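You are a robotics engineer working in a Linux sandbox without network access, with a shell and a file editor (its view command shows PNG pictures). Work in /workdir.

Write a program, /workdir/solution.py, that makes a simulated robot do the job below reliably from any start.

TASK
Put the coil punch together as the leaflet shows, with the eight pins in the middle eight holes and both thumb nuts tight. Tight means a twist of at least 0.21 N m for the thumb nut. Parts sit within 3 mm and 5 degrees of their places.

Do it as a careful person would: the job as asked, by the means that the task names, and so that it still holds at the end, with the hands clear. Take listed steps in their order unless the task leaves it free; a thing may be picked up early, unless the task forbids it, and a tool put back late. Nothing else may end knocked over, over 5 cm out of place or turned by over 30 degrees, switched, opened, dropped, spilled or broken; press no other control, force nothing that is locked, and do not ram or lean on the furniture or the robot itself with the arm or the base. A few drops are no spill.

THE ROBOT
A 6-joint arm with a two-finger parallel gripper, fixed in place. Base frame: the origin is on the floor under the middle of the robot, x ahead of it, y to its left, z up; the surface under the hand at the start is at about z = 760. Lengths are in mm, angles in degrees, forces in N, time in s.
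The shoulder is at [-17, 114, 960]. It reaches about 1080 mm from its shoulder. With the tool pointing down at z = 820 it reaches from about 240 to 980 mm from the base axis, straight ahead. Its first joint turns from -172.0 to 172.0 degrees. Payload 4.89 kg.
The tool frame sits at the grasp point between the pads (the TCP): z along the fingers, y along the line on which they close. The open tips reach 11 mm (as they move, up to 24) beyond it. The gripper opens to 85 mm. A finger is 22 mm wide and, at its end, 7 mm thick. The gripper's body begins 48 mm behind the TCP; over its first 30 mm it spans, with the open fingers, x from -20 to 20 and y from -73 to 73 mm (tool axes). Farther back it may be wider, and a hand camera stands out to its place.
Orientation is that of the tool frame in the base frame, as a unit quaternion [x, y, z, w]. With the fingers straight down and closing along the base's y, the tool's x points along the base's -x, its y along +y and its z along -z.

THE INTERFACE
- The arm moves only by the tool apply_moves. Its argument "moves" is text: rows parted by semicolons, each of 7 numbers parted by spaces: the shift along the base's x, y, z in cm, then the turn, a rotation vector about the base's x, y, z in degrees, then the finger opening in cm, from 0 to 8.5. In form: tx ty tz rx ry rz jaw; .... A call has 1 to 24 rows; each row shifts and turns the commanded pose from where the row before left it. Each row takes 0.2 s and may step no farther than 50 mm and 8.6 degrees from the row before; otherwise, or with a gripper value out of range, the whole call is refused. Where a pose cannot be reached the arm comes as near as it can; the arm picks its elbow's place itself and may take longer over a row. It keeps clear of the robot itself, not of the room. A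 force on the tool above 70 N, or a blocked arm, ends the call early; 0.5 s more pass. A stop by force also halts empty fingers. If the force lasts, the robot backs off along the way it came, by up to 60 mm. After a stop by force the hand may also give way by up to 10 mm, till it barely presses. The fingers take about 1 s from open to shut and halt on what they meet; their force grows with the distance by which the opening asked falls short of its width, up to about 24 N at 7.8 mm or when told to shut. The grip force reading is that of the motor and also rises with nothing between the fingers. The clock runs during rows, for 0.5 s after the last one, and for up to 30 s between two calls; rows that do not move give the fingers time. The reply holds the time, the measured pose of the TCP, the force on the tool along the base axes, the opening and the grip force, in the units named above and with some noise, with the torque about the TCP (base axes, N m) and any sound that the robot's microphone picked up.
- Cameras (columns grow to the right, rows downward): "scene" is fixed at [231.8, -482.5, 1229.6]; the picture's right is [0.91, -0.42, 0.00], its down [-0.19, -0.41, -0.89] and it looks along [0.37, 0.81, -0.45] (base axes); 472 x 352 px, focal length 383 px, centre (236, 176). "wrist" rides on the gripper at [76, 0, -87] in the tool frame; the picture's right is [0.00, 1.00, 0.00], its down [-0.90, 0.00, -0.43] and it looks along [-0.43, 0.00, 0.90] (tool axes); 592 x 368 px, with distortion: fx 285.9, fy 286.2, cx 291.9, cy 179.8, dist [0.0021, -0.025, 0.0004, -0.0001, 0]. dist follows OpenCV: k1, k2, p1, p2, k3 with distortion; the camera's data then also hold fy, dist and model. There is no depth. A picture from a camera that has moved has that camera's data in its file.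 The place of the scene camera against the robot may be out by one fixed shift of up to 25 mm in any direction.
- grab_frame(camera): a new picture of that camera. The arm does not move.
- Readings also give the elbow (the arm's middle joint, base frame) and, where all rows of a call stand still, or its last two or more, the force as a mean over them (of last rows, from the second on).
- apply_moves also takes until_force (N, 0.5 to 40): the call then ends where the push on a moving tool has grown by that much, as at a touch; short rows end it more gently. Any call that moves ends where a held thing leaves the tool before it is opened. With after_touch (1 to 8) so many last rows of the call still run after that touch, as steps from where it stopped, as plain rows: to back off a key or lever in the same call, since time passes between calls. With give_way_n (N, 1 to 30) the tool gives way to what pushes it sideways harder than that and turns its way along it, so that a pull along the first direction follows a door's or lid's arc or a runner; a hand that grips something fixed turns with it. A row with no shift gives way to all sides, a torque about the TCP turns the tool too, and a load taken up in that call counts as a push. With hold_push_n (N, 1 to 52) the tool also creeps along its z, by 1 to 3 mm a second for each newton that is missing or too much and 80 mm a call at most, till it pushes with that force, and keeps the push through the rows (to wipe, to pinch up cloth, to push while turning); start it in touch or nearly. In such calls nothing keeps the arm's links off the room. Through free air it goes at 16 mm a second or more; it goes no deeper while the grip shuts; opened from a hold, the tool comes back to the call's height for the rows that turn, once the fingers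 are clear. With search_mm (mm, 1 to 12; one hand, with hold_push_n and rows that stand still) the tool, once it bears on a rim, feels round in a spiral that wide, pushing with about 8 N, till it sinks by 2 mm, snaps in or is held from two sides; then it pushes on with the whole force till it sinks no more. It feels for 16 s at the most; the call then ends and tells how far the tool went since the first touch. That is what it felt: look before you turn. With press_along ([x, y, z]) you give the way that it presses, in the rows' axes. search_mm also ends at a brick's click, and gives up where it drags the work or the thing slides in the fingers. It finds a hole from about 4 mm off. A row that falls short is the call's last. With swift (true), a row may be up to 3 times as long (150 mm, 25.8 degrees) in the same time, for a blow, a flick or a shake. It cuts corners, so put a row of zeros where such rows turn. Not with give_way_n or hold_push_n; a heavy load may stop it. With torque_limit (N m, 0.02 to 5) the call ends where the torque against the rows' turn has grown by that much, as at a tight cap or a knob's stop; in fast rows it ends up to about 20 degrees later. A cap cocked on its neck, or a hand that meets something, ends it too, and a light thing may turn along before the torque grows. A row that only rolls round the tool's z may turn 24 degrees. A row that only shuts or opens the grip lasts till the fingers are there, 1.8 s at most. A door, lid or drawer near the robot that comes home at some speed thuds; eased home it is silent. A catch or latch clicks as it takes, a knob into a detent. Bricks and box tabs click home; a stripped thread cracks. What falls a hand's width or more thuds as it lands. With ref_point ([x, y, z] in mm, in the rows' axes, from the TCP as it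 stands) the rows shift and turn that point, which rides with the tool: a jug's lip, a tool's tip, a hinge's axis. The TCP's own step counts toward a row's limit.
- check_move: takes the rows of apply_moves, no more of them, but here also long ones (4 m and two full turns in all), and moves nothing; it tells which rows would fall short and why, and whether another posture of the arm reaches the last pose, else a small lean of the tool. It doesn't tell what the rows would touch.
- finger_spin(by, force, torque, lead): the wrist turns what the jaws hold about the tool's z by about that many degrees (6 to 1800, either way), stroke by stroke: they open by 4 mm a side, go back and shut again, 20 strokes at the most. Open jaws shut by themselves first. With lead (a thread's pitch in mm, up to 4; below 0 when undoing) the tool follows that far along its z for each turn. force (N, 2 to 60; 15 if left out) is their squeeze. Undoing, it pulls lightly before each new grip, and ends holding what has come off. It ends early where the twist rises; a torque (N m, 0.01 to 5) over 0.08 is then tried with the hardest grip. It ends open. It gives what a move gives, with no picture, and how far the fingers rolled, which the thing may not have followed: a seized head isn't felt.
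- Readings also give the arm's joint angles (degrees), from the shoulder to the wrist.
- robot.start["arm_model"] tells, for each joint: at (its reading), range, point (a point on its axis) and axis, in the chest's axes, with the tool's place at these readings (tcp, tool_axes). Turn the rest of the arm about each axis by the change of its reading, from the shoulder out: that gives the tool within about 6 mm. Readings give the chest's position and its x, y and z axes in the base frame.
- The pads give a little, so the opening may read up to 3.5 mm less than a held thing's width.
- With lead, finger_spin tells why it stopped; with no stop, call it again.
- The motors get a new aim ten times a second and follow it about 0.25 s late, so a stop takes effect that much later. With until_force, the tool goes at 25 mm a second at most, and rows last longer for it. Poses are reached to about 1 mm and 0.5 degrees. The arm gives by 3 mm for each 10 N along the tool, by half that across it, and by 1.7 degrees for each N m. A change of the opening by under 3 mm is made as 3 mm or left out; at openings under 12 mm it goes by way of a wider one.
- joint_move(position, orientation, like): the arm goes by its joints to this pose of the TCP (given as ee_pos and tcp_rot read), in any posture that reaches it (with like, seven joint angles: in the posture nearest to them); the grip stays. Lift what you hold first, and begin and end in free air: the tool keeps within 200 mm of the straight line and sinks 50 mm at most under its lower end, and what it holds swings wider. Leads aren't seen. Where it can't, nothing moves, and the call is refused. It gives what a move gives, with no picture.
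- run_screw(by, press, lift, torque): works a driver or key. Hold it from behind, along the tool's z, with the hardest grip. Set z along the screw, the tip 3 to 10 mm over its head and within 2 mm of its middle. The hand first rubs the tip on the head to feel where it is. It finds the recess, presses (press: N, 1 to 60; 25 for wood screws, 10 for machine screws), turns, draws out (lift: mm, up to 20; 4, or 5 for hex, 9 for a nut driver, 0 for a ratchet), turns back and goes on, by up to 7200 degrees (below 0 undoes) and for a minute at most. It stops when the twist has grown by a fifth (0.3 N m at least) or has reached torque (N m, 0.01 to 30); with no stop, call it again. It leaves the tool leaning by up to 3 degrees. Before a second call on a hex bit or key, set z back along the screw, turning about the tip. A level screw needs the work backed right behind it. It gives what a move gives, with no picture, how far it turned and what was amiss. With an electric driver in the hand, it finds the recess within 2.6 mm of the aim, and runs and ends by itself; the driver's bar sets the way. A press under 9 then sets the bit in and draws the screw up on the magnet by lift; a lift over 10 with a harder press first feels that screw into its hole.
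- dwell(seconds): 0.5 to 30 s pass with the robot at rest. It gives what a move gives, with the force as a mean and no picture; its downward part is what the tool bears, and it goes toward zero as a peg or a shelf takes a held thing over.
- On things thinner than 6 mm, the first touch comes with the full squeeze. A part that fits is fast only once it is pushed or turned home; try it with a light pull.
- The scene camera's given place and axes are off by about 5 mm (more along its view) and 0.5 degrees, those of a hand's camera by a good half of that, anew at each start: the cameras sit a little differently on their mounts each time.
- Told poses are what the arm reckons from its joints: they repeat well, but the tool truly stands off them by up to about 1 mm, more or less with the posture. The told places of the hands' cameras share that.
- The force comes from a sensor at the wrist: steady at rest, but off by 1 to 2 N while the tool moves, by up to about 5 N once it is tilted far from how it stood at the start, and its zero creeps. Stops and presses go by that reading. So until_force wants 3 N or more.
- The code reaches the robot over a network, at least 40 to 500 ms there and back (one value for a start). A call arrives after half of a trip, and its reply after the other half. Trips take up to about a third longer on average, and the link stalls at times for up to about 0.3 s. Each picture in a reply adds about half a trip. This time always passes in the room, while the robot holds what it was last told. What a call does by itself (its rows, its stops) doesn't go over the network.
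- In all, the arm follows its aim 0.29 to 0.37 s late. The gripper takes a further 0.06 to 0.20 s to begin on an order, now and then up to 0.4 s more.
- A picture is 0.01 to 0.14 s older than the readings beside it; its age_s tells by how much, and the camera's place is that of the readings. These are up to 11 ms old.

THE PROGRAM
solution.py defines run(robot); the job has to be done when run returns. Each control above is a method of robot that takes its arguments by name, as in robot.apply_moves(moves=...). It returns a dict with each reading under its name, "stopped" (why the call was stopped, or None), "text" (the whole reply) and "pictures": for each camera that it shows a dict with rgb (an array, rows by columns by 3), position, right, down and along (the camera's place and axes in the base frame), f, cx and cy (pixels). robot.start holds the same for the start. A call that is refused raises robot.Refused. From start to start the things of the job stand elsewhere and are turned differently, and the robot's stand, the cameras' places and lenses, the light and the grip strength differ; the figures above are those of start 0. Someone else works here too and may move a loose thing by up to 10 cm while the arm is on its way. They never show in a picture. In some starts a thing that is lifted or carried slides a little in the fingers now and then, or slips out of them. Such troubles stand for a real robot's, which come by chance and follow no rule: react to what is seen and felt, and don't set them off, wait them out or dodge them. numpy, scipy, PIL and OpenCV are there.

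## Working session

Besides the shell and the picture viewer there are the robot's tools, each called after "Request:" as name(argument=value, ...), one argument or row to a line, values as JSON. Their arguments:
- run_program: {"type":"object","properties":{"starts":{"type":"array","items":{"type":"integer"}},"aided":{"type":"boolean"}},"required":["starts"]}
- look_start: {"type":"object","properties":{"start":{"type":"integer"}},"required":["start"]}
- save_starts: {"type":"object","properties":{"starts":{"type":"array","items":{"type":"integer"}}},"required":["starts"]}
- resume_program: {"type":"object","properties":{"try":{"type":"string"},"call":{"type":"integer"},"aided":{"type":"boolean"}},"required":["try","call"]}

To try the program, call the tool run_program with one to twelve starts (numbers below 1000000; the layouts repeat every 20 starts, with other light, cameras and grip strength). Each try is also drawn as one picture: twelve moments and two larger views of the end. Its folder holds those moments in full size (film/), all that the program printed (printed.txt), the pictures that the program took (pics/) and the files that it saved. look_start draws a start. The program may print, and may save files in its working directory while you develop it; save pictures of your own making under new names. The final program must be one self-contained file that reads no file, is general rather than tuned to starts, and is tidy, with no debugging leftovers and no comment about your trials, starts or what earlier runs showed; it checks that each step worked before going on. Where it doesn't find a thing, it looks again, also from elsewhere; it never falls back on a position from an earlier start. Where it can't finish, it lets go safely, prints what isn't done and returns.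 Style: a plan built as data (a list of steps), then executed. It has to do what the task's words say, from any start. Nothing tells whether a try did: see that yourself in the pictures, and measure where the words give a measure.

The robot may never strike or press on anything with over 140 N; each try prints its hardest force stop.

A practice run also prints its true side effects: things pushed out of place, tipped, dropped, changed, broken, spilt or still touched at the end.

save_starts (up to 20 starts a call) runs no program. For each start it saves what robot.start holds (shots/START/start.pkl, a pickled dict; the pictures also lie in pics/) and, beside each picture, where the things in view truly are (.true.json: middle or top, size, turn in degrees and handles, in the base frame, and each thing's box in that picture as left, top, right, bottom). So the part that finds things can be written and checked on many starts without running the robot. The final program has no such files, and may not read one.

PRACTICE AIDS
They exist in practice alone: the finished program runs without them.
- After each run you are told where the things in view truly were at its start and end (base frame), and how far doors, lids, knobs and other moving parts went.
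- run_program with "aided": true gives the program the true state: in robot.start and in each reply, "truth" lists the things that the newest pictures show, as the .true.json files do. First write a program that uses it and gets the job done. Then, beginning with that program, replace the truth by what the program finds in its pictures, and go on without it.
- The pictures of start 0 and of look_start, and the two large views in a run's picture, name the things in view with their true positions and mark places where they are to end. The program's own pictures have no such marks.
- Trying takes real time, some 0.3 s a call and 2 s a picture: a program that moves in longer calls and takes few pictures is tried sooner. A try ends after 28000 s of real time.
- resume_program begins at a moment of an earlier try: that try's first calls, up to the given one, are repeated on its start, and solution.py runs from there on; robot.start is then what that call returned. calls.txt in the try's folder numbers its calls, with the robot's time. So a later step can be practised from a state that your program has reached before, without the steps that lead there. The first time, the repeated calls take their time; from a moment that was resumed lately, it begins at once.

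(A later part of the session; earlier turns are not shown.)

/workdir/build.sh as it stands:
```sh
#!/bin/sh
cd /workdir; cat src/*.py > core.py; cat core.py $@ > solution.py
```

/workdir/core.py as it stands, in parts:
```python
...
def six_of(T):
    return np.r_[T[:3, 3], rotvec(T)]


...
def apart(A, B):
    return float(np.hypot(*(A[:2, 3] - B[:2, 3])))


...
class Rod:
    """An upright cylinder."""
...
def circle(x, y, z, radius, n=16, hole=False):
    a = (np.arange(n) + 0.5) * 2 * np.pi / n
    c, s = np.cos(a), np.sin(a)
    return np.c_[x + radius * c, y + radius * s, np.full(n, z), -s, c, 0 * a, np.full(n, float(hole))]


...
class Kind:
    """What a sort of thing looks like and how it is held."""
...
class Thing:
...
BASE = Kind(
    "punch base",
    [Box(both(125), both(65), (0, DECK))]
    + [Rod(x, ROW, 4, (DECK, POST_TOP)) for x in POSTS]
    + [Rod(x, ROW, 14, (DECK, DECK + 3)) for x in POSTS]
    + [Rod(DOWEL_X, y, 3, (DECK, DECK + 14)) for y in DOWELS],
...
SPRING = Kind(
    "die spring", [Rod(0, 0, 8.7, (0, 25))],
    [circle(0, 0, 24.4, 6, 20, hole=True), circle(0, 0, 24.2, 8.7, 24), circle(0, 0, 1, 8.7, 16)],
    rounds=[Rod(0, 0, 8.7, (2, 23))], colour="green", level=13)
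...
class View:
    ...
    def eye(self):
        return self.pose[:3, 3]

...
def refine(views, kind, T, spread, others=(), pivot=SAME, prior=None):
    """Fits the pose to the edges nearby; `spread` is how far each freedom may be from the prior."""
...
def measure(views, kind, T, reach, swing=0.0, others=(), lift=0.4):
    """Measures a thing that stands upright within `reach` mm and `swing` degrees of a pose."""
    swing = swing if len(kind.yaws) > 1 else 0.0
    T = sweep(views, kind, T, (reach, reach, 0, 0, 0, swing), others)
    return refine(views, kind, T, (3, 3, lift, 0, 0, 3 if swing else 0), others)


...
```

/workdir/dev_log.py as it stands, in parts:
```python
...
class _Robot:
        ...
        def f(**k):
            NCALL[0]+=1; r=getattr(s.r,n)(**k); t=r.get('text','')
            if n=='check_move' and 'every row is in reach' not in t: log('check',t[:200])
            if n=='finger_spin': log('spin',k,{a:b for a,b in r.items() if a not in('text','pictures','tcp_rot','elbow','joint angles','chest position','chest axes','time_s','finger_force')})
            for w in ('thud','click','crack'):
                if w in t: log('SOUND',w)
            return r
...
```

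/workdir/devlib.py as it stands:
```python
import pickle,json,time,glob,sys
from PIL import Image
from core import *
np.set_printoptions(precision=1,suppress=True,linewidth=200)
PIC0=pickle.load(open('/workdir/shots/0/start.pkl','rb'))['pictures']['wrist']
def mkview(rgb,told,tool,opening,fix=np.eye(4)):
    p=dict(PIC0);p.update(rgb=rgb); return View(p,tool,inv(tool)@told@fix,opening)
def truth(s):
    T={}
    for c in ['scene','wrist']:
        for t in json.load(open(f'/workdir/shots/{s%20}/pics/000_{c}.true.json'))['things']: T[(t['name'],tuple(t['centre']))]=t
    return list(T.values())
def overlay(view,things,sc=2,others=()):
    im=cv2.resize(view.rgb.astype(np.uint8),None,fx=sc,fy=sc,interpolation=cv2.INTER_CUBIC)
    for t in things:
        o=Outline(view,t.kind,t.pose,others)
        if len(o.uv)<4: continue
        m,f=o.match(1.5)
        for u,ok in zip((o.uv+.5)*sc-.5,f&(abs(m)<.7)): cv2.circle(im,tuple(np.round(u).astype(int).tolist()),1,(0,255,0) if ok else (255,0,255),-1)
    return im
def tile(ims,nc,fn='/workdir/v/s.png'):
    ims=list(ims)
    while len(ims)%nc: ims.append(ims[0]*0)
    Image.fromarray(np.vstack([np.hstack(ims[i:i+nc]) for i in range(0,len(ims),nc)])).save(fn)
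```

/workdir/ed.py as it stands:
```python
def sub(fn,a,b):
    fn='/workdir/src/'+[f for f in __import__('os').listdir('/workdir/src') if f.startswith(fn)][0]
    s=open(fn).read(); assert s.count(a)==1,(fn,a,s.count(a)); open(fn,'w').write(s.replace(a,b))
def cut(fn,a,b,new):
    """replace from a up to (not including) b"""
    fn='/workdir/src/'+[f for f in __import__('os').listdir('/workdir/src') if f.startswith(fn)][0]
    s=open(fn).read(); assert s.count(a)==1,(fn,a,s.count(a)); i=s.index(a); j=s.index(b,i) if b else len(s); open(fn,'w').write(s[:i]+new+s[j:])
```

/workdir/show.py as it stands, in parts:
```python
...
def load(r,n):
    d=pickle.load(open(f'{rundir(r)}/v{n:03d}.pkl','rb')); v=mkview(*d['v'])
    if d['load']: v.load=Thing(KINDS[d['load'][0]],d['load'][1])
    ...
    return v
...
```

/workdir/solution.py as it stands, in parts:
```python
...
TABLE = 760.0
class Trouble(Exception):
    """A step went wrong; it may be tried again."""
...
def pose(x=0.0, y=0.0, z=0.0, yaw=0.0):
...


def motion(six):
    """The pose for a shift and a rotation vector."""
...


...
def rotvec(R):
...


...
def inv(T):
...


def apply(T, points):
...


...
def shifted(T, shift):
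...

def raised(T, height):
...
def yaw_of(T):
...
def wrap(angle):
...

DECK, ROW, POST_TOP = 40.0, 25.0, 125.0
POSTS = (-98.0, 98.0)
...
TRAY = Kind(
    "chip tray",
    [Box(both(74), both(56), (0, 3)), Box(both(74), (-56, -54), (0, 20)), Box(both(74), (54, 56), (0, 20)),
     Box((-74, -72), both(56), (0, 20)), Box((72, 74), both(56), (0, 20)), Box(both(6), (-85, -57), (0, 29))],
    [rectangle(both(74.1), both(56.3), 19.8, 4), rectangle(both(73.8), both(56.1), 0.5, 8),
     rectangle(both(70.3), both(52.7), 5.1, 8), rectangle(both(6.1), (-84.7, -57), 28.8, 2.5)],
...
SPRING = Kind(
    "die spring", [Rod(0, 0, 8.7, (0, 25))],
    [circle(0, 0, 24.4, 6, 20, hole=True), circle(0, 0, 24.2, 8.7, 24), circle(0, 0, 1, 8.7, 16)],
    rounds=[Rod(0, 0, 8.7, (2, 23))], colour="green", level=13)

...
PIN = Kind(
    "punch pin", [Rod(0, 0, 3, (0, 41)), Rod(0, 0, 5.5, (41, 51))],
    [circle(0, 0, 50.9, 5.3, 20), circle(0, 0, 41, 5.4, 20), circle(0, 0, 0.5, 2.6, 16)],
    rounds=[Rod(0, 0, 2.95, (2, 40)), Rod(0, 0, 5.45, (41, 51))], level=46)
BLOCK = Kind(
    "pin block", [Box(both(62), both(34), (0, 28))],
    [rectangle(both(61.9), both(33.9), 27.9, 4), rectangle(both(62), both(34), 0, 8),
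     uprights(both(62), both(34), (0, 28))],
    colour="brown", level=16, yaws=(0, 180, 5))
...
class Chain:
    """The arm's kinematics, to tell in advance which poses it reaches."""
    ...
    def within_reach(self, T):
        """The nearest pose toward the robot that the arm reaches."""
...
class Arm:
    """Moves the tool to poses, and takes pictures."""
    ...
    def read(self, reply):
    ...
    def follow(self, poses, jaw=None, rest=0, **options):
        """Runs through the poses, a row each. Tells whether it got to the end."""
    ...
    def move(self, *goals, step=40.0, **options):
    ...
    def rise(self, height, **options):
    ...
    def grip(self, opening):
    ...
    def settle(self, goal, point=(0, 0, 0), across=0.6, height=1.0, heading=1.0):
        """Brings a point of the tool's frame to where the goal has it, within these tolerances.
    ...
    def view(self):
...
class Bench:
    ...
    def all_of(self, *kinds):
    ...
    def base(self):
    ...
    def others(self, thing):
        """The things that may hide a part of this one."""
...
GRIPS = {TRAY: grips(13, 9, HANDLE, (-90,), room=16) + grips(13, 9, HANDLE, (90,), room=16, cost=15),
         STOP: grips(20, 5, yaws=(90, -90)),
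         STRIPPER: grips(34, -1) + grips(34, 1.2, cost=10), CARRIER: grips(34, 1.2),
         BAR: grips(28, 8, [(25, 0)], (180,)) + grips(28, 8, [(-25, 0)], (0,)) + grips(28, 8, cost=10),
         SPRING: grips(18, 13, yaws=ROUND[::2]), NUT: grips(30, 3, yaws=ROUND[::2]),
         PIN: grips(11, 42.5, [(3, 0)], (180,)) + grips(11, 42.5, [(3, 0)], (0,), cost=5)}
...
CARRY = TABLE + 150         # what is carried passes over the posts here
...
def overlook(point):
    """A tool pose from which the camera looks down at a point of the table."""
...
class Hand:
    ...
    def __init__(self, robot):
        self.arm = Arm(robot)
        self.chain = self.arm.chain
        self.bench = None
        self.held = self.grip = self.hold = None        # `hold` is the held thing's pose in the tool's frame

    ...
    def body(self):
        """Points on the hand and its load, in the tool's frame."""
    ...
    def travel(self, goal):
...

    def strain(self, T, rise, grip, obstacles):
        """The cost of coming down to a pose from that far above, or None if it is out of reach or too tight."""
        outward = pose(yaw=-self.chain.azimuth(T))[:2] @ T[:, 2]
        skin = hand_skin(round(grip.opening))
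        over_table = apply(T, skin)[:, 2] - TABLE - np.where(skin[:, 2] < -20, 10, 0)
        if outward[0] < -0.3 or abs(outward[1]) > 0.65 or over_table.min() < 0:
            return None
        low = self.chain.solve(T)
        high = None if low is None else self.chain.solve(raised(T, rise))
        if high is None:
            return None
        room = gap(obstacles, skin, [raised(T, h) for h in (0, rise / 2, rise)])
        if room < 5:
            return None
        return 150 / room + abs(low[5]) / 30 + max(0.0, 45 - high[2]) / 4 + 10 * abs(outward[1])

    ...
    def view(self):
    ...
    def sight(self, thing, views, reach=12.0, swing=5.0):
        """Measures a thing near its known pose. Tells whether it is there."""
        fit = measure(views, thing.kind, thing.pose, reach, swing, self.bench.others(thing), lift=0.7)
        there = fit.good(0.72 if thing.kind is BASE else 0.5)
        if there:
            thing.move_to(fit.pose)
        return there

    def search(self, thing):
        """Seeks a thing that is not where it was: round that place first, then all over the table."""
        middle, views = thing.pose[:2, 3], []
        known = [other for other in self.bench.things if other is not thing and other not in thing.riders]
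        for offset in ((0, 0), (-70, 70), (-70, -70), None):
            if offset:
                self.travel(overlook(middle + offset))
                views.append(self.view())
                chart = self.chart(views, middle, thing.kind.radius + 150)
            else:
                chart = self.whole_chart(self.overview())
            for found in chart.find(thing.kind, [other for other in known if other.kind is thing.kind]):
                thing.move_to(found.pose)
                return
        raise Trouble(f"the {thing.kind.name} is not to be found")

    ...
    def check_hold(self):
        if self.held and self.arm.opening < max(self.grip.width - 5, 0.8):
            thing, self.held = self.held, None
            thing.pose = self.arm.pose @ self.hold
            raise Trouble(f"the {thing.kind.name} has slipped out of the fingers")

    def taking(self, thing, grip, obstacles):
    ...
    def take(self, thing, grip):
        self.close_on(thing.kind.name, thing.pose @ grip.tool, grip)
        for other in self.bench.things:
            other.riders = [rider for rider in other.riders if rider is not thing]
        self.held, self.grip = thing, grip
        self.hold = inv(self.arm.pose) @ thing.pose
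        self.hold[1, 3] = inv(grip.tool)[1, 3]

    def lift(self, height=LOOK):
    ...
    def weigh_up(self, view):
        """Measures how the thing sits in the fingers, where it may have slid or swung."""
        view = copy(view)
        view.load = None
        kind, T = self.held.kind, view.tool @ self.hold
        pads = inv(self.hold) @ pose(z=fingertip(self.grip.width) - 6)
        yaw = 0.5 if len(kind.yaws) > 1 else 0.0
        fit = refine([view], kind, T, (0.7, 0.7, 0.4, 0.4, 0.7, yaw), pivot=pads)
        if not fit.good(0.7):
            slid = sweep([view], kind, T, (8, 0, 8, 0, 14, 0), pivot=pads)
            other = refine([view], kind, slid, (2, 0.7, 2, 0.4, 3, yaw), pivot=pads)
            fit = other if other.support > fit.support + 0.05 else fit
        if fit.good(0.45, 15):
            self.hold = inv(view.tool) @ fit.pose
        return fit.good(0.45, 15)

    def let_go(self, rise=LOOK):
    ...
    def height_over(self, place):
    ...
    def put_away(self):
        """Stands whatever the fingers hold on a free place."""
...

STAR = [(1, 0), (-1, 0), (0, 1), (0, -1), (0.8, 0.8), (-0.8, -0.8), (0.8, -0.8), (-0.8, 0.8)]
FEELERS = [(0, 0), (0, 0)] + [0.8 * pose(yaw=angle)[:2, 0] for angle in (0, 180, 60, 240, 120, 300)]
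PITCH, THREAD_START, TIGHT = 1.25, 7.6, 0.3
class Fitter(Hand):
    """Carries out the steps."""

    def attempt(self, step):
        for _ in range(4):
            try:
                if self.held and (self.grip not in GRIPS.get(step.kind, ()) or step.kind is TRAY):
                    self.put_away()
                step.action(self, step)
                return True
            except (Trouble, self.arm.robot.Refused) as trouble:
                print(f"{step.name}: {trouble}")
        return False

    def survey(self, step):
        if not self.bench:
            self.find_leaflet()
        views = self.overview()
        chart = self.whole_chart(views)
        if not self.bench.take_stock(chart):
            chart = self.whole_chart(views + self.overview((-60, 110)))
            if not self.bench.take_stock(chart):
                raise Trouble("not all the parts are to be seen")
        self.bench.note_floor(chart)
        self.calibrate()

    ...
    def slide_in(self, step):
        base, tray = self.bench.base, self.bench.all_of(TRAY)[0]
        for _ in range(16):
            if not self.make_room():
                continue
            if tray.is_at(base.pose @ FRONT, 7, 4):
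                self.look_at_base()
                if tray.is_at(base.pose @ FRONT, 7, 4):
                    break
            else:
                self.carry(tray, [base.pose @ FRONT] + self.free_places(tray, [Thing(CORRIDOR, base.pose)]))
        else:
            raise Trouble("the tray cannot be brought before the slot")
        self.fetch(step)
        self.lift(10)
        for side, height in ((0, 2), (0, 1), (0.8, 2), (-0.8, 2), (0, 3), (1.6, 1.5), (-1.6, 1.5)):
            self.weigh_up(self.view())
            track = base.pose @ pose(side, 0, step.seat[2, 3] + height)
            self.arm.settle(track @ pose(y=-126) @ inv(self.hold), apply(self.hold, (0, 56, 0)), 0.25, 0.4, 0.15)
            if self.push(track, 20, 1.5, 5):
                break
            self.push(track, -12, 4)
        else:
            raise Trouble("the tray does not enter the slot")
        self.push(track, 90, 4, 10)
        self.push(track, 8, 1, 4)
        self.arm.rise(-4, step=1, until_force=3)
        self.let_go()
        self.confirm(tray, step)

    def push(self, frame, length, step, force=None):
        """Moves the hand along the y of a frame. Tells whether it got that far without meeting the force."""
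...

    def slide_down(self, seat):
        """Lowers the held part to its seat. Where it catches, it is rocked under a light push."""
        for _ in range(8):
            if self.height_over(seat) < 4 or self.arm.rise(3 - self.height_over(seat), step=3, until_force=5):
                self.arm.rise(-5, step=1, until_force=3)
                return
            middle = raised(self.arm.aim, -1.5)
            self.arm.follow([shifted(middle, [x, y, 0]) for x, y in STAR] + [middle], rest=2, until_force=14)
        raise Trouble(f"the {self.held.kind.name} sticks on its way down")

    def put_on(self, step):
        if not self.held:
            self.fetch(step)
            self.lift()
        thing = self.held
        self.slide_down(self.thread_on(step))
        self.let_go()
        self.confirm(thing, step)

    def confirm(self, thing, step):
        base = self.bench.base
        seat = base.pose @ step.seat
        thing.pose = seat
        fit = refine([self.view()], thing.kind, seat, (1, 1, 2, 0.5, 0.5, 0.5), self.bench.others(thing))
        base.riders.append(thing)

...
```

```bash
cd /workdir && ./lg 029_start41 | sed -n '8,46p' | grep -v 'settle\|move 12 {6} OK' | cut -c1-170; OMP_NUM_THREADS=1 python show.py 029_start35 1.3 2 None 19o 20o 21o 26o
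```

```text
[35] calib [76.42 2.78 -85.75] [2.08 -0.33 1.11 -0.32 -0.37 0.62] [699.89 160.15 760.] -90.87
[35] == 1 chip tray into the slot t=70 cpu=23
[39] fit measure die spring [15] d [0.26 0.14 -0.47 0. 0. 0.] at [538.6 204.3 759.5] 0.0 sup 0.78/82
[50] fit weigh_up die spring [16] d [-0.05 0.46 0.22 -0.05 -0.48 -0.] at [541.2 321.5 829.6] 10.67 sup 0.48/46
[50] fit weigh_up die spring [16] d [1.06 0.46 -1.21 -0.07 0.92 0.] at [543.4 321.9 825.6] 10.67 sup 0.69/49
[52] move 13 {6} OK z 40.7 F [-0.3 0.4 0.2] M [-0.08 -0.04 0.01] w 16.9
[53] move 8 {3} OK z 32.5 F [-0.8 0.1 0.7] M [-0.02 -0.12 0.] w 16.9
[56] fit measure die spring [17] d [0.99 -0.22 -0.62 0. 0. 0.] at [539. 319.6 759.4] 10.77 sup 0.76/82
[60] fit measure die spring [18] d [0.84 0.06 -0.28 0. -0. 0.] at [595.5 200.2 759.7] 0.0 sup 0.87/82
[69] fit weigh_up die spring [19] d [0.16 0.16 0.39 0.2 0.02 0.] at [440.9 280.8 829.9] 15.86 sup 0.57/47
[69] fit weigh_up die spring [19] d [0.41 0.37 -0.62 0.01 0.05 0.] at [443.5 281.8 826.4] 15.86 sup 0.73/51
[71] move 13 {6} OK z 39.5 F [-0.2 0.4 -0.5] M [-0.07 -0.04 0.] w 18.0
[72] move 8 {3} OK z 31.5 F [-0.7 0.2 0.4] M [-0.03 -0.11 0.] w 18.0
[75] fit measure die spring [20] d [0.61 0.31 -0.88 0. -0. 0.] at [438.5 279.9 759.1] 15.94 sup 0.79/82
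[79] fit measure chip tray [21] d [0.43 0.28 -0.55 0. 0. 0.15] at [1001.5 -70.1 759.4] 36.18 sup 0.67/209
[88] fit weigh_up chip tray [22] d [-0.05 0.24 0.21 -0.09 -0.2 0.09] at [568.6 162.5 830.4] -91.12 sup 0.63/83
[88] fit weigh_up chip tray [22] d [-2.42 0.06 1.2 -0.05 5.88 0.18] at [570.1 162.4 826.] -91.18 sup 0.80/81
[90] move 13 {6} OK z 38.4 F [0.6 -0.3 0.] M [0.07 0.06 0.] w 2.9
[91] move 8 {3} STOP row 8: F z 31.5 F [0.3 0.3 0.8] M [-0.02 0.02 0.01] w 2.9
[94] fit measure chip tray [23] d [0.23 0.2 0.13 0. 0. -0.19] at [568. 164. 760.1] -91.07 sup 0.80/208
[97] fit measure punch base [24] d [-0.45 -0.18 -0.14 0. 0. 0.03] at [699.7 160.6 759.9] -90.85 sup 0.95/313
[101] fit measure chip tray [25] d [0.27 0.36 -0.35 0. 0. 0.1] at [568.4 162.8 759.8] -90.96 sup 0.75/131
[107] fit weigh_up chip tray [26] d [-0.21 -0.82 -0.18 -0.18 1.11 -0.42] at [568.5 163. 768.8] -90.55 sup 0.74/34
[117] move 14 {5} STOP row 6: F z 41.7 F [-1.2 0.6 -0.8] M [-0.07 -0.07 0.04] w 14.0
[119] fit weigh_up chip tray [27] d [0.05 0.21 0.21 -0.23 0.52 -0.25] at [565.5 162.7 768.3] -90.65 sup 0.75/36
[126] move 14 {5} STOP row 6: F z 41.2 F [-1.6 0.3 -0.4] M [0. -0.08 0.08] w 14.0
[128] fit weigh_up chip tray [28] d [-0.14 0.02 0.05 -0.02 0.15 -0.17] at [565.5 162.6 768.6] -90.82 sup 0.69/35
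[128] fit weigh_up chip tray [28] d [-0.17 0.03 0.08 -0.01 0.16 -0.17] at [565.5 162.6 768.6] -90.82 sup 0.69/35
```

View /workdir/v/s.png

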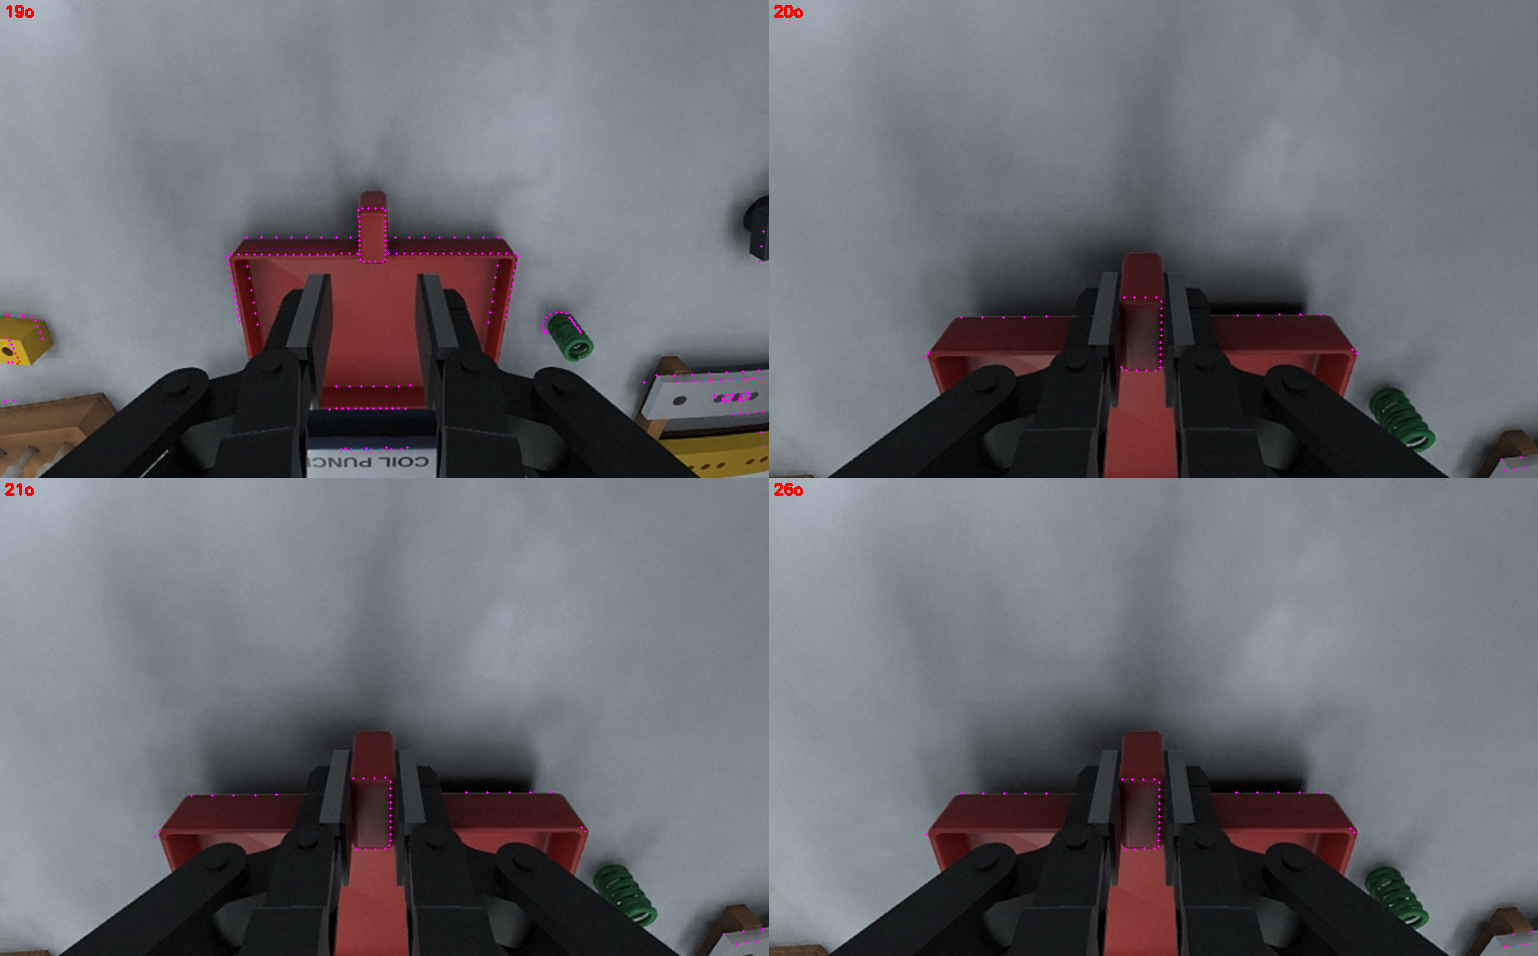

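```bash
cd /workdir && ./lg 029_start35 | tail -16 | cut -c1-170; sed -n '143,147p;250,256p' runs/029_start35/calls.txt | cut -c1-260; ls runs/029_start35 | grep -v pkl; grep -c . runs/029_start35/calls.txt; python - <<'E'
import pickle
for s in range(0,20,4):
    d=pickle.load(open(f'/workdir/shots/{s}/start.pkl','rb')); print(s,d['arm_model']['range'][-1], d['width'])
E
```

```text
[212] fit weigh_up chip tray [40] d [0.13 0.03 -0.08 -0.13 -0.01 -0.07] at [604.9 215.2 770.1] -90.91 sup 0.84/31
[220] settle [0.26 0.08 0.11] [0.12 -0.26 -0.05]
[221] move 14 {5} STOP row 6: F z 42.7 F [-0.8 0.5 -0.3] M [-0.04 0.05 0.09] w 14.1
[223] fit weigh_up chip tray [41] d [0.03 0.01 -0.03 -0.1 -0. -0.06] at [604.9 217.5 770.3] -90.51 sup 0.81/31
[235] settle [-0.22 0.24 -0.33] [-0.1 -0.25 0.12]
[236] move 14 {5} STOP row 6: F z 43.5 F [-0.7 0.6 -0.4] M [-0.08 0.08 0.07] w 14.1
[238] fit weigh_up chip tray [42] d [0. 0.03 0.01 -0.05 -0.05 -0.07] at [605.1 216.6 770.8] -90.79 sup 0.84/31
[242] settle [-0.15 -0.15 0.18] [-0.15 -0.2 0.05]
[243] move 14 {5} STOP row 6: F z 42.0 F [-0.4 0.7 0.1] M [-0.06 0.12 0.11] w 14.1
[245] fit weigh_up chip tray [43] d [-0.08 0.01 0.05 0.03 -0.02 0.] at [605.3 215.2 769.5] -90.79 sup 0.90/31
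[250] settle [-0.19 0.03 -0.21] [0.35 0.15 0.06]
[251] move 14 {5} STOP row 6: F z 41.2 F [-0.3 0.6 -0.2] M [-0.05 0.12 0.1] w 14.1
[252] TROUBLE the tray does not enter the slot
[254] move 10 {} STOP row 7: the held thing left the tool z 183.8 F [-0.1 0.6 0.3] M [-0.09 0.02 -0.01] w 0.0
[254] TROUBLE the chip tray has slipped out of the fingers
[254] END
143 215.8 s apply_moves
144 217.8 s apply_moves
145 219.4 s apply_moves
146 220.7 s apply_moves
147 221.9 s check_move
250 357.6 s apply_moves
251 359.4 s apply_moves
252 361.0 s apply_moves
253 361.3 s check_move
254 363.4 s apply_moves
calls.txt
film
film.png
log.txt
pics
printed.txt
solution.py
254
0 [-175.0, 175.0] 85.1
4 [-175.0, 175.0] 85.2
8 [-175.0, 175.0] 85.1
12 [-175.0, 175.0] 85.1
16 [-175.0, 175.0] 85.2
```

```bash
cd /workdir && cat > dev_x.py <<'E'

def run(robot):
    arm=Arm.__new__(Arm); arm.robot=robot; arm.chain=Chain(pickle.loads(base64.b64decode(START))); arm.read(robot.start); arm.aim=arm.pose; arm.jaw=0
    global log
    log0=log; log=lambda *a:0
    T0=arm.pose.copy(); z0=T0[2,3]; rng=np.random.default_rng(0)
    def spiral(n,rmax,per):
        return [(rmax*(i+1)/n)**1*np.array([np.cos(2*np.pi*i/per),np.sin(2*np.pi*i/per),0]) for i in range(n)]
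    for trial in range(16):
        mode='ABCD'[trial%4]
        off=np.r_[rng.uniform(-.6,.6,2),0]; yaw=rng.uniform(-.2,.2)
        if trial:
            arm.move(raised(arm.aim,z0+4-arm.aim[2,3]),step=2)
            G=shifted(T0,off+[0,0,4])@pose(yaw=yaw); arm.move(G@pose(yaw=.5),G,rest=1)
            if arm.rise(-9,step=1.5,until_force=4): log0(trial,'free',(arm.pose-T0)[:2,3],round(wrap(yaw_of(arm.pose)-yaw_of(T0)),2)); continue
        start=arm.pose.copy(); t=arm.reply['time_s']; out=[]
        for k in range(4):
            if mode in 'AB':
                mid=raised(start,-1.5 if mode=='A' else -1.0)
                sp=spiral(23,1.7,8 if mode=='A' else 6)
                arm.follow([mid]+[shifted(mid,s*(-1)**k) for s in sp],until_force=12)
            elif mode=='C':
                mid=raised(start,-1.5); sp=spiral(23,1.7,8)
                arm.follow([mid]+[shifted(mid,s*(-1)**k)@pose(yaw=.4*np.sin(i*2*np.pi/5)) for i,s in enumerate(sp)],until_force=12)
            else:
                arm.follow([],rest=3,hold_push_n=8,search_mm=2); arm.aim=arm.pose
            out.append((round(arm.pose[2,3]-z0,1),arm.force.round(0).tolist(),str(arm.reply['stopped'])[:30]))
            arm.move(raised(start,arm.pose[2,3]-start[2,3]))
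            if arm.rise(-5,step=1.5,until_force=5) or arm.pose[2,3]<z0-3: break
        log0(trial,mode,'start',(start-T0)[:3,3],round(wrap(yaw_of(start)-yaw_of(T0)),2),'n',k+1,'dz %.1f'%(arm.pose[2,3]-z0),(arm.pose-T0)[:2,3],rotvec(arm.pose@inv(T0)),out)
E
python - <<'E'
import pickle,base64
d=pickle.load(open('/workdir/shots/3/start.pkl','rb'))
open('/tmp/st.py','w').write("\nSTART=%r\n"%base64.b64encode(pickle.dumps({k:d[k] for k in('arm_model','chest axes','chest position')})))
E
./build.sh dev_log.py /tmp/st.py dev_x.py && python -m py_compile solution.py
```

```text
(no output)
```

Request:
resume_program(
  try="029_start43",
  call=271,
)

```text
start 43: the program ran to its end; ended at 646 s after 75 calls; force stops 0; side effects: die carrier is still touched; picture: runs/030_start43/film.png
truly, at the start (base frame, mm): punch base middle [583.0, 167.0, 823.0], turned 166.0 degrees; chip tray middle [868.0, -67.0, 775.0], turned -102.0 degrees; paper stop middle [372.0, 74.0, 770.0], turned 176.0 degrees; stripper plate middle [537.0, 463.0, 777.0], turned -124.0 degrees; pin carrier middle [591.0, 426.0, 780.0], turned -124.0 degrees; pressure bar middle [775.0, 328.0, 770.0], turned -91.0 degrees; punch pin middle [632.0, -44.0, 790.0], turned -95.0 degrees; punch pin middle [630.0, -74.0, 790.0], turned -95.0 degrees; punch pin middle [627.0, -104.0, 790.0], turned -95.0 degrees; punch pin middle [625.0, -134.0, 790.0], turned -95.0 degrees; punch pin middle [668.0, -47.0, 790.0], turned -95.0 degrees; punch pin middle [665.0, -77.0, 790.0], turned -95.0 degrees; punch pin middle [663.0, -107.0, 790.0], turned -95.0 degrees; punch pin middle [661.0, -137.0, 790.0], turned -95.0 degrees; die spring middle [670.0, 12.0, 772.0], turned -37.0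 degrees; die spring middle [758.0, 164.0, 772.0], turned 26.0 degrees
truly, at the end (base frame, mm): punch base middle [497.0, 92.0, 823.0], turned -164.0 degrees; chip tray middle [489.0, 117.0, 783.0], turned -163.0 degrees; paper stop middle [548.0, 141.0, 810.0], turned -164.0 degrees; stripper plate middle [504.0, 68.0, 806.0], turned -163.0 degrees; pin carrier middle [504.0, 68.0, 861.0], turned -164.0 degrees; pressure bar middle [775.0, 328.0, 770.0], turned -91.0 degrees; punch pin middle [632.0, -44.0, 790.0], turned -95.0 degrees; punch pin middle [630.0, -74.0, 790.0], turned -95.0 degrees; punch pin middle [627.0, -104.0, 790.0], turned -95.0 degrees; punch pin middle [625.0, -134.0, 790.0], turned -95.0 degrees; punch pin middle [668.0, -47.0, 790.0], turned -95.0 degrees; punch pin middle [665.0, -77.0, 790.0], turned -95.0 degrees; punch pin middle [663.0, -107.0, 790.0], turned -95.0 degrees; punch pin middle [661.0, -137.0, 790.0], turned -95.0 degrees; die spring middle [597.0, 96.0, 821.0], turned 64.0 degrees; die spring middle [410.0, 40.0, 821.0], turned 20.0 degrees
```

```bash
cd /workdir && ./lg 030 | cut -c1-260
```

```text
[0] 0 A start [0. 0. 0.] 0.0 n 4 dz -1.4 [-0.2 -0.1] [-0.1 -0.13 -0.02] [(np.float64(0.0), [1.0, 7.0, 4.0], 'None'), (np.float64(0.0), [-0.0, -3.0, 4.0], 'None'), (np.float64(-0.1), [0.0, 8.0, 4.0], '
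[0] 1 B start [-0.1 0.3 3.7] -0.02 n 1 dz -0.1 [-0.2 0.1] [0.02 -0.11 -0.02] [(np.float64(2.9), [3.0, 1.0, -1.0], 'None')]
[0] 2 C start [-0.2 0.1 0.] -0.0 n 4 dz 0.0 [-0.2 0.] [0.23 0.03 -0.01] [(np.float64(0.1), [2.0, 3.0, 2.0], 'None'), (np.float64(0.0), [-2.0, -6.0, 4.0], 'None'), (np.float64(0.0), [1.0, 3.0, 4.0], 'N
[0] 3 D start [0.2 0.2 0.4] -0.02 n 1 dz -26.4 [0.7 0.1] [0.23 0.03 -0.13] [(np.float64(-26.4), [-1.0, 1.0, -1.0], 'stopped in row 3: it sank and ')]
[0] 4 free [0.9 -0.2] -0.13
[0] 5 free [-0.3 -0.2] -0.02
[0] 6 free [-0.4 0.] -0.02
[0] 7 free [0. 0.1] -0.02
[0] 8 free [0.1 -0.2] -0.13
[0] 9 free [0.6 0.2] -0.13
[0] 10 free [0.7 0.1] 0.23
[0] 11 free [0.2 -0.1] 0.11
[0] 12 free [-0.1 0.] -0.13
[0] 13 free [-0.4 0.] -0.02
[0] 14 free [-0.4 -0.4] 0.23
[0] 15 free [-0.2 -0.5] -0.13
```

```bash
cd /workdir && cat > t_s.py <<'E'
from show import *
ims=[]
for r,n in (('029_start41',16),('029_start41',19),('029_start43',34),('029_start43',37)):
    v=load(r,n); t=v.load; v.load=None
    ims.append(overlay(v,[t],4)[600:1160,1000:1360])
tile(ims,4)
E
OMP_NUM_THREADS=1 python t_s.py
```

```text
(no output)
```

View /workdir/v/s.png

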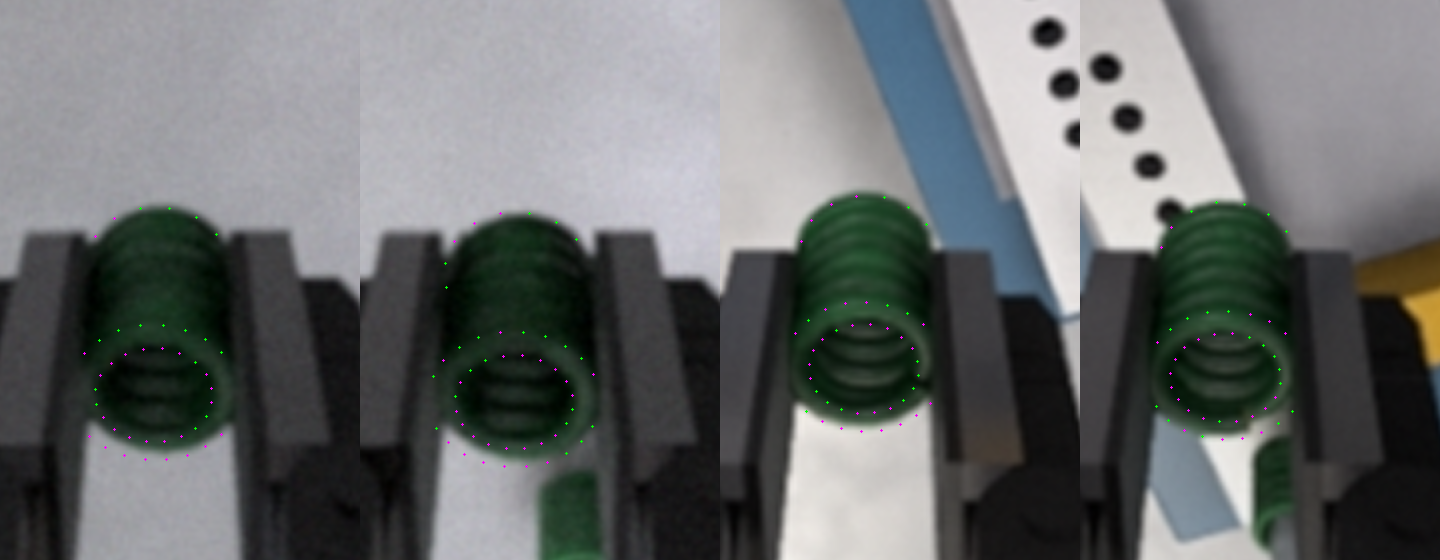

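```bash
cd /workdir && cat > t_s2.py <<'E'
from show import *
np.set_printoptions(precision=2)
from scipy.optimize import minimize
H=[]
for r,ns in (('029_start41',(16,19)),('029_start43',(34,37)),('021',range(15,30))):
    for n in ns:
        v=load(r,n); t=v.load
        if t and t.kind is SPRING: v.load=None; H.append((v,t.pose))
TB=[]
for r,ns in (('029_start41',(15,17,18,20)),('029_start43',(33,36))):
    for n in ns:
        v=load(r,n); t=min([t for t in v.things if t.kind is SPRING],key=lambda t:apart(t.pose,v.tool)); T=measure([v],SPRING,t.pose,6).pose; T[2,3]=760; TB.append((v,T))
def K(ro,ri,zo,zi,zb): return Kind('s',[Rod(0,0,ro,(0,25))],[circle(0,0,zi,ri,20,hole=True),circle(0,0,zo,ro,24),circle(0,0,zb,ro,16)],rounds=[Rod(0,0,ro,(2,23))])
def sc(p):
    k=K(*p); a=[refine([v],k,T,(.7,.7,.3,.1,.1,0)) for v,T in H]; b=[refine([v],k,T,(2,2,.4,0,0,0)) for v,T in TB]
    return np.mean([f.support for f in a]),np.mean([f.support for f in b]),np.array([six_of(inv(v.tool)@f.pose)[:3]-six_of(inv(v.tool)@T)[:3] for f,(v,T) in zip(a,H)])
p=np.array([8.7,6,24.2,24.4,1.]); print(len(H),sc(p))
best=0
for it in range(3):
    for i,st in enumerate((.2,.2,.4,.4,.4)):
        c=[p+np.eye(5)[i]*st*k for k in range(-4,5)]; s=np.array([(lambda r:2*r[0]+r[1])(sc(q))/3 for q in c]); p=c[ndimage.gaussian_filter1d(s,.8).argmax()]
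    print(p,sc(p)[:2])
print(sc(p)[2]); k=K(*p)
tile([overlay(v,[Thing(k,refine([v],k,T,(.7,.7,.3,.1,.1,0)).pose)],4)[760:1100,1060:1300] for v,T in H],6)
E
OMP_NUM_THREADS=1 python t_s2.py
```

```text
6 (np.float64(0.6383938663905772), np.float64(0.83739837398374), array([[ 0.01,  0.43,  0.16],
       [ 0.28,  0.19,  0.24],
       [ 0.29, -0.47,  0.23],
       [ 0.22, -0.29,  0.15],
       [ 0.31, -0.18,  0.03],
       [ 0.28,  0.07,  0.19]]))
[ 8.5  6.  24.6 24.   1. ] (np.float64(0.7205397855068907), np.float64(0.8333333333333334))
[ 8.5  5.2 24.2 22.4  0.6] (np.float64(0.7410606571790782), np.float64(0.8467741935483871))
[ 8.5  4.4 23.8 20.8  0.6] (np.float64(0.7203526351004421), np.float64(0.85752688172043))
[[-0.11  0.43  0.18]
 [-0.2   0.24  0.06]
 [ 0.29 -0.39 -0.03]
 [-0.01 -0.42 -0.09]
 [ 0.3  -0.28 -0.06]
 [ 0.25 -0.04 -0.05]]
```

View /workdir/v/s.png

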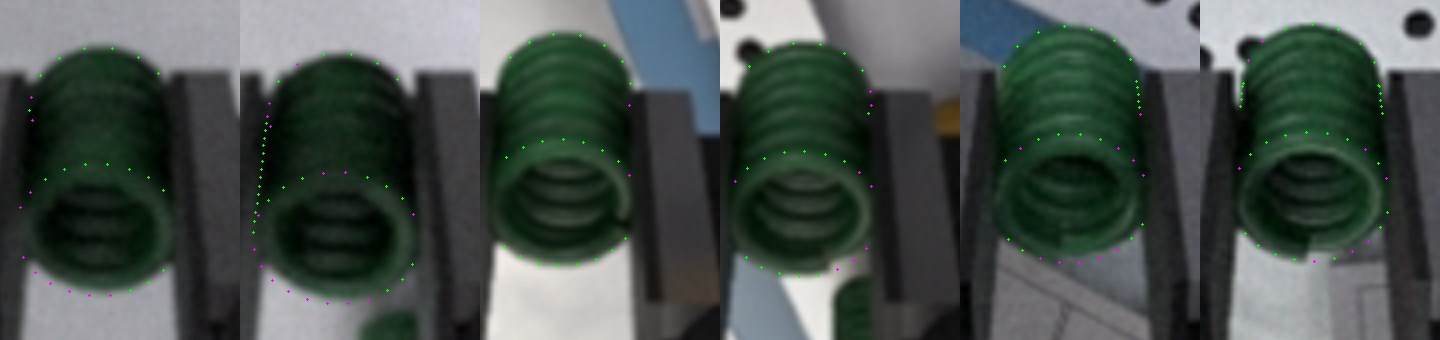

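```bash
cd /workdir && cat > t_s.py <<'E'
from show import *
np.set_printoptions(precision=2)
ims=[]
for r,n in (('029_start43',34),('029_start43',37),('029_start43',40),('029_start43',31)):
    v=load(r,n); b=v.things[0]; oth=[t for t in v.things if t is not b]
    for lift in (.7,.2,.05):
        f=measure([v],BASE,b.pose,12,5,oth,lift=lift); print(n,lift,b.pose[:3,3],f.pose[:3,3],round(yaw_of(f.pose),2),f.support,f.count)
    ims.append(overlay(v,[Thing(BASE,f.pose)],1.3,oth))
tile(ims,2)
E
OMP_NUM_THREADS=1 python t_s.py
```

```text
34 0.7 [497.66  91.67 759.41] [496.34  91.37 760.35] -163.25 0.9801980198019802 101
34 0.2 [497.66  91.67 759.41] [496.68  91.48 759.82] -163.24 0.9801980198019802 101
34 0.05 [497.66  91.67 759.41] [496.94  91.54 759.44] -163.22 0.900990099009901 101
37 0.7 [496.34  91.37 760.35] [497.22  92.06 760.08] -163.23 0.8432835820895522 134
37 0.2 [496.34  91.37 760.35] [497.22  92.07 760.22] -163.24 0.8432835820895522 134
37 0.05 [496.34  91.37 760.35] [497.22  92.07 760.34] -163.24 0.8507462686567164 134
40 0.7 [497.22  92.06 760.08] [497.82  92.28 760.25] -163.23 0.9117647058823529 68
40 0.2 [497.22  92.06 760.08] [497.84  92.22 760.1 ] -163.23 0.9117647058823529 68
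40 0.05 [497.22  92.06 760.08] [497.84  92.22 760.08] -163.22 0.9117647058823529 68
31 0.7 [497.25  92.16 759.67] [497.66  91.67 759.41] -163.29 0.9479768786127167 173
31 0.2 [497.25  92.16 759.67] [497.63  91.71 759.54] -163.29 0.9479768786127167 173
31 0.05 [497.25  92.16 759.67] [497.6   91.74 759.65] -163.29 0.9421965317919075 173
```

View /workdir/v/s.png

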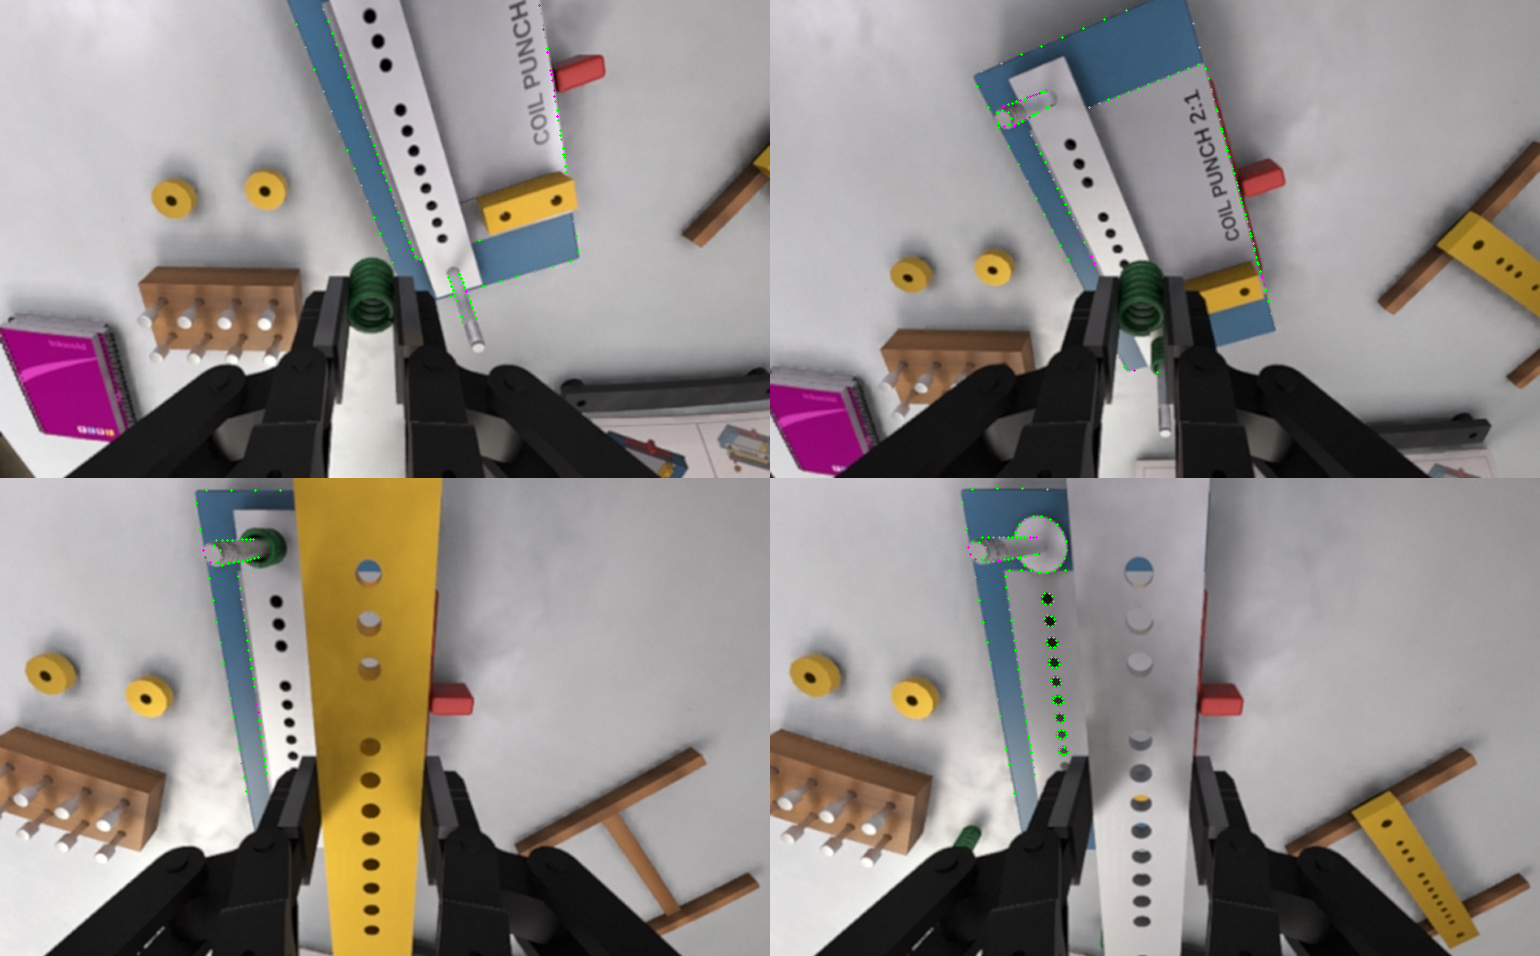

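```bash
cd /workdir && python - <<'E'
from ed import *
sub('b','''    [circle(0, 0, 24.4, 6, 20, hole=True), circle(0, 0, 24.2, 8.7, 24), circle(0, 0, 1, 8.7, 16)],
    rounds=[Rod(0, 0, 8.7, (2, 23))], colour="green", level=13)''','''    [circle(0, 0, 23.6, 5.9, 12, hole=True), circle(0, 0, 23.6, 8.4, 20), circle(0, 0, 0.6, 8.5, 40)],
    rounds=[Rod(0, 0, 8.5, (2, 23))], colour="green", level=13)''')
sub('b','"die spring", [Rod(0, 0, 8.7, (0, 25))]','"die spring", [Rod(0, 0, 8.5, (0, 25))]')
sub('g',"self.bench.others(thing), lift=0.7)","self.bench.others(thing))")
sub('g','''        self.hold = inv(self.arm.pose) @ thing.pose
        self.hold[1, 3] = inv(grip.tool)[1, 3]
''','''        off = six_of(inv(self.arm.pose) @ thing.pose @ grip.tool)
        self.hold = motion(off * (1, 0, 1, 0, 1, 0)) @ inv(grip.tool)       # the pads centre and square it
''')
sub('g',"if other.support > fit.support + 0.05 else fit","if other.support > fit.support + 0.15 else fit")
sub('g','''            thing.pose = self.arm.pose @ self.hold
            raise Trouble(f"the {thing.kind.name} has slipped''','''            thing.pose = self.arm.pose @ self.hold
            self.lost = thing
            raise Trouble(f"the {thing.kind.name} has slipped''')
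sub('g','''        self.bench = None
''','''        self.bench = self.lost = None
''')
sub('g','''    def strain(self''','''    def withdraw(self):
        """Draws the hand straight up into free air."""
        height = CARRY - apply(self.arm.aim, self.body())[:, 2].min()
        if height > 0:
            self.arm.move(self.chain.within_reach(raised(self.arm.aim, height)), step=8, until_force=30)
        self.check_hold()

    def strain(self''')
sub('g','''        middle, views = thing.pose[:2, 3], []
''','''        if thing.kind is PIN:
            thing = self.bench.all_of(BLOCK)[0]
        middle, views = thing.pose[:2, 3], []
''')
cut('h','    def attempt(self','    def survey','''    def attempt(self, step):
        for attempt in range(6):
            try:
                if attempt:
                    self.recover(step)
                step.action(self, step)
                return True
            except (Trouble, self.arm.robot.Refused) as trouble:
                print(f"{step.name}: {trouble}")
        return False

    def recover(self, step):
        self.withdraw()
        if self.held and (self.grip not in GRIPS.get(step.kind, ()) or step.kind is TRAY):
            self.put_away()
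        if self.lost:
            self.arm.grip(85)
            self.search(self.lost)
            self.lost = None

''')
cut('h','''        for side, height in ((0, 2), (0, 1)''','''        self.push(track, 90''','''        for side, height in ((0, 2), (0, 3.5), (0.8, 2), (-0.8, 2), (0, 0.7)):
            track = base.pose @ pose(side, 0, step.seat[2, 3] + height)
            self.arm.settle(track @ pose(y=-126) @ inv(self.hold), apply(self.hold, (0, 56, 0)), 0.25, 0.4, 0.15)
            if self.push(track, 20, 1.5, 5):
                break
            self.push(track, -133 - (inv(track) @ self.arm.aim @ self.hold)[1, 3], 4)
        else:
            self.arm.rise(-14, step=1, until_force=3)
            self.let_go()
            raise Trouble("the tray does not enter the slot")
''')
cut('h','    def slide_down','    def put_on','''    def lower_to(self, seat, height):
        """Lowers the held part to that height over its seat. Tells whether it went freely, and stayed level."""
        torque, way = self.arm.torque, height - self.height_over(seat)
        if way > -1:
            return True
        return self.arm.rise(way, step=3, until_force=5, rest=2) and np.linalg.norm(self.arm.torque - torque) < 0.17

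    def slide_down(self, seat):
        """Lowers the held part to its seat. Where it catches, as on the posts' shoulders, it feels its way on."""
        for _ in range(4):
            if self.lower_to(seat, max(3, TABLE + SHOULDER - 3 - seat[2, 3])) and self.lower_to(seat, 3):
                self.arm.rise(-5, step=1, until_force=3)
            if self.height_over(seat) < 2.5:
                return
            self.arm.follow([], rest=3, hold_push_n=8, search_mm=2)
            self.arm.aim = self.arm.pose
            self.check_hold()
        raise Trouble(f"the {self.held.kind.name} sticks on its way down")

''')
sub('h','''STAR = [(1, 0), (-1, 0), (0, 1), (0, -1), (0.8, 0.8), (-0.8, -0.8), (0.8, -0.8), (-0.8, 0.8)]
''','')
sub('b','DECK, ROW, POST_TOP = 40.0, 25.0, 125.0','DECK, ROW, SHOULDER, POST_TOP = 40.0, 25.0, 107.0, 125.0')
E
cat > dev_skip.py <<'E'

_att=Fitter.attempt
def _attempt(s,step):
    s.skip=False
    try: ok=_att(s,step)
    except StopIteration: ok=True
    return ok
Fitter.attempt=_attempt
_rec=Fitter.recover
def _recover(s,step):
    if s.lost and s.lost.kind is PIN:
        t=s.lost; s.withdraw(); s.arm.grip(85); s.travel(overlook(t.pose[:2,3])); s.view(); s.bench.things.remove(t); s.lost=None; raise StopIteration
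    _rec(s,step)
Fitter.recover=_recover
E
./build.sh dev_log.py dev_skip.py && python -m py_compile solution.py
```

```text
(no output)
```

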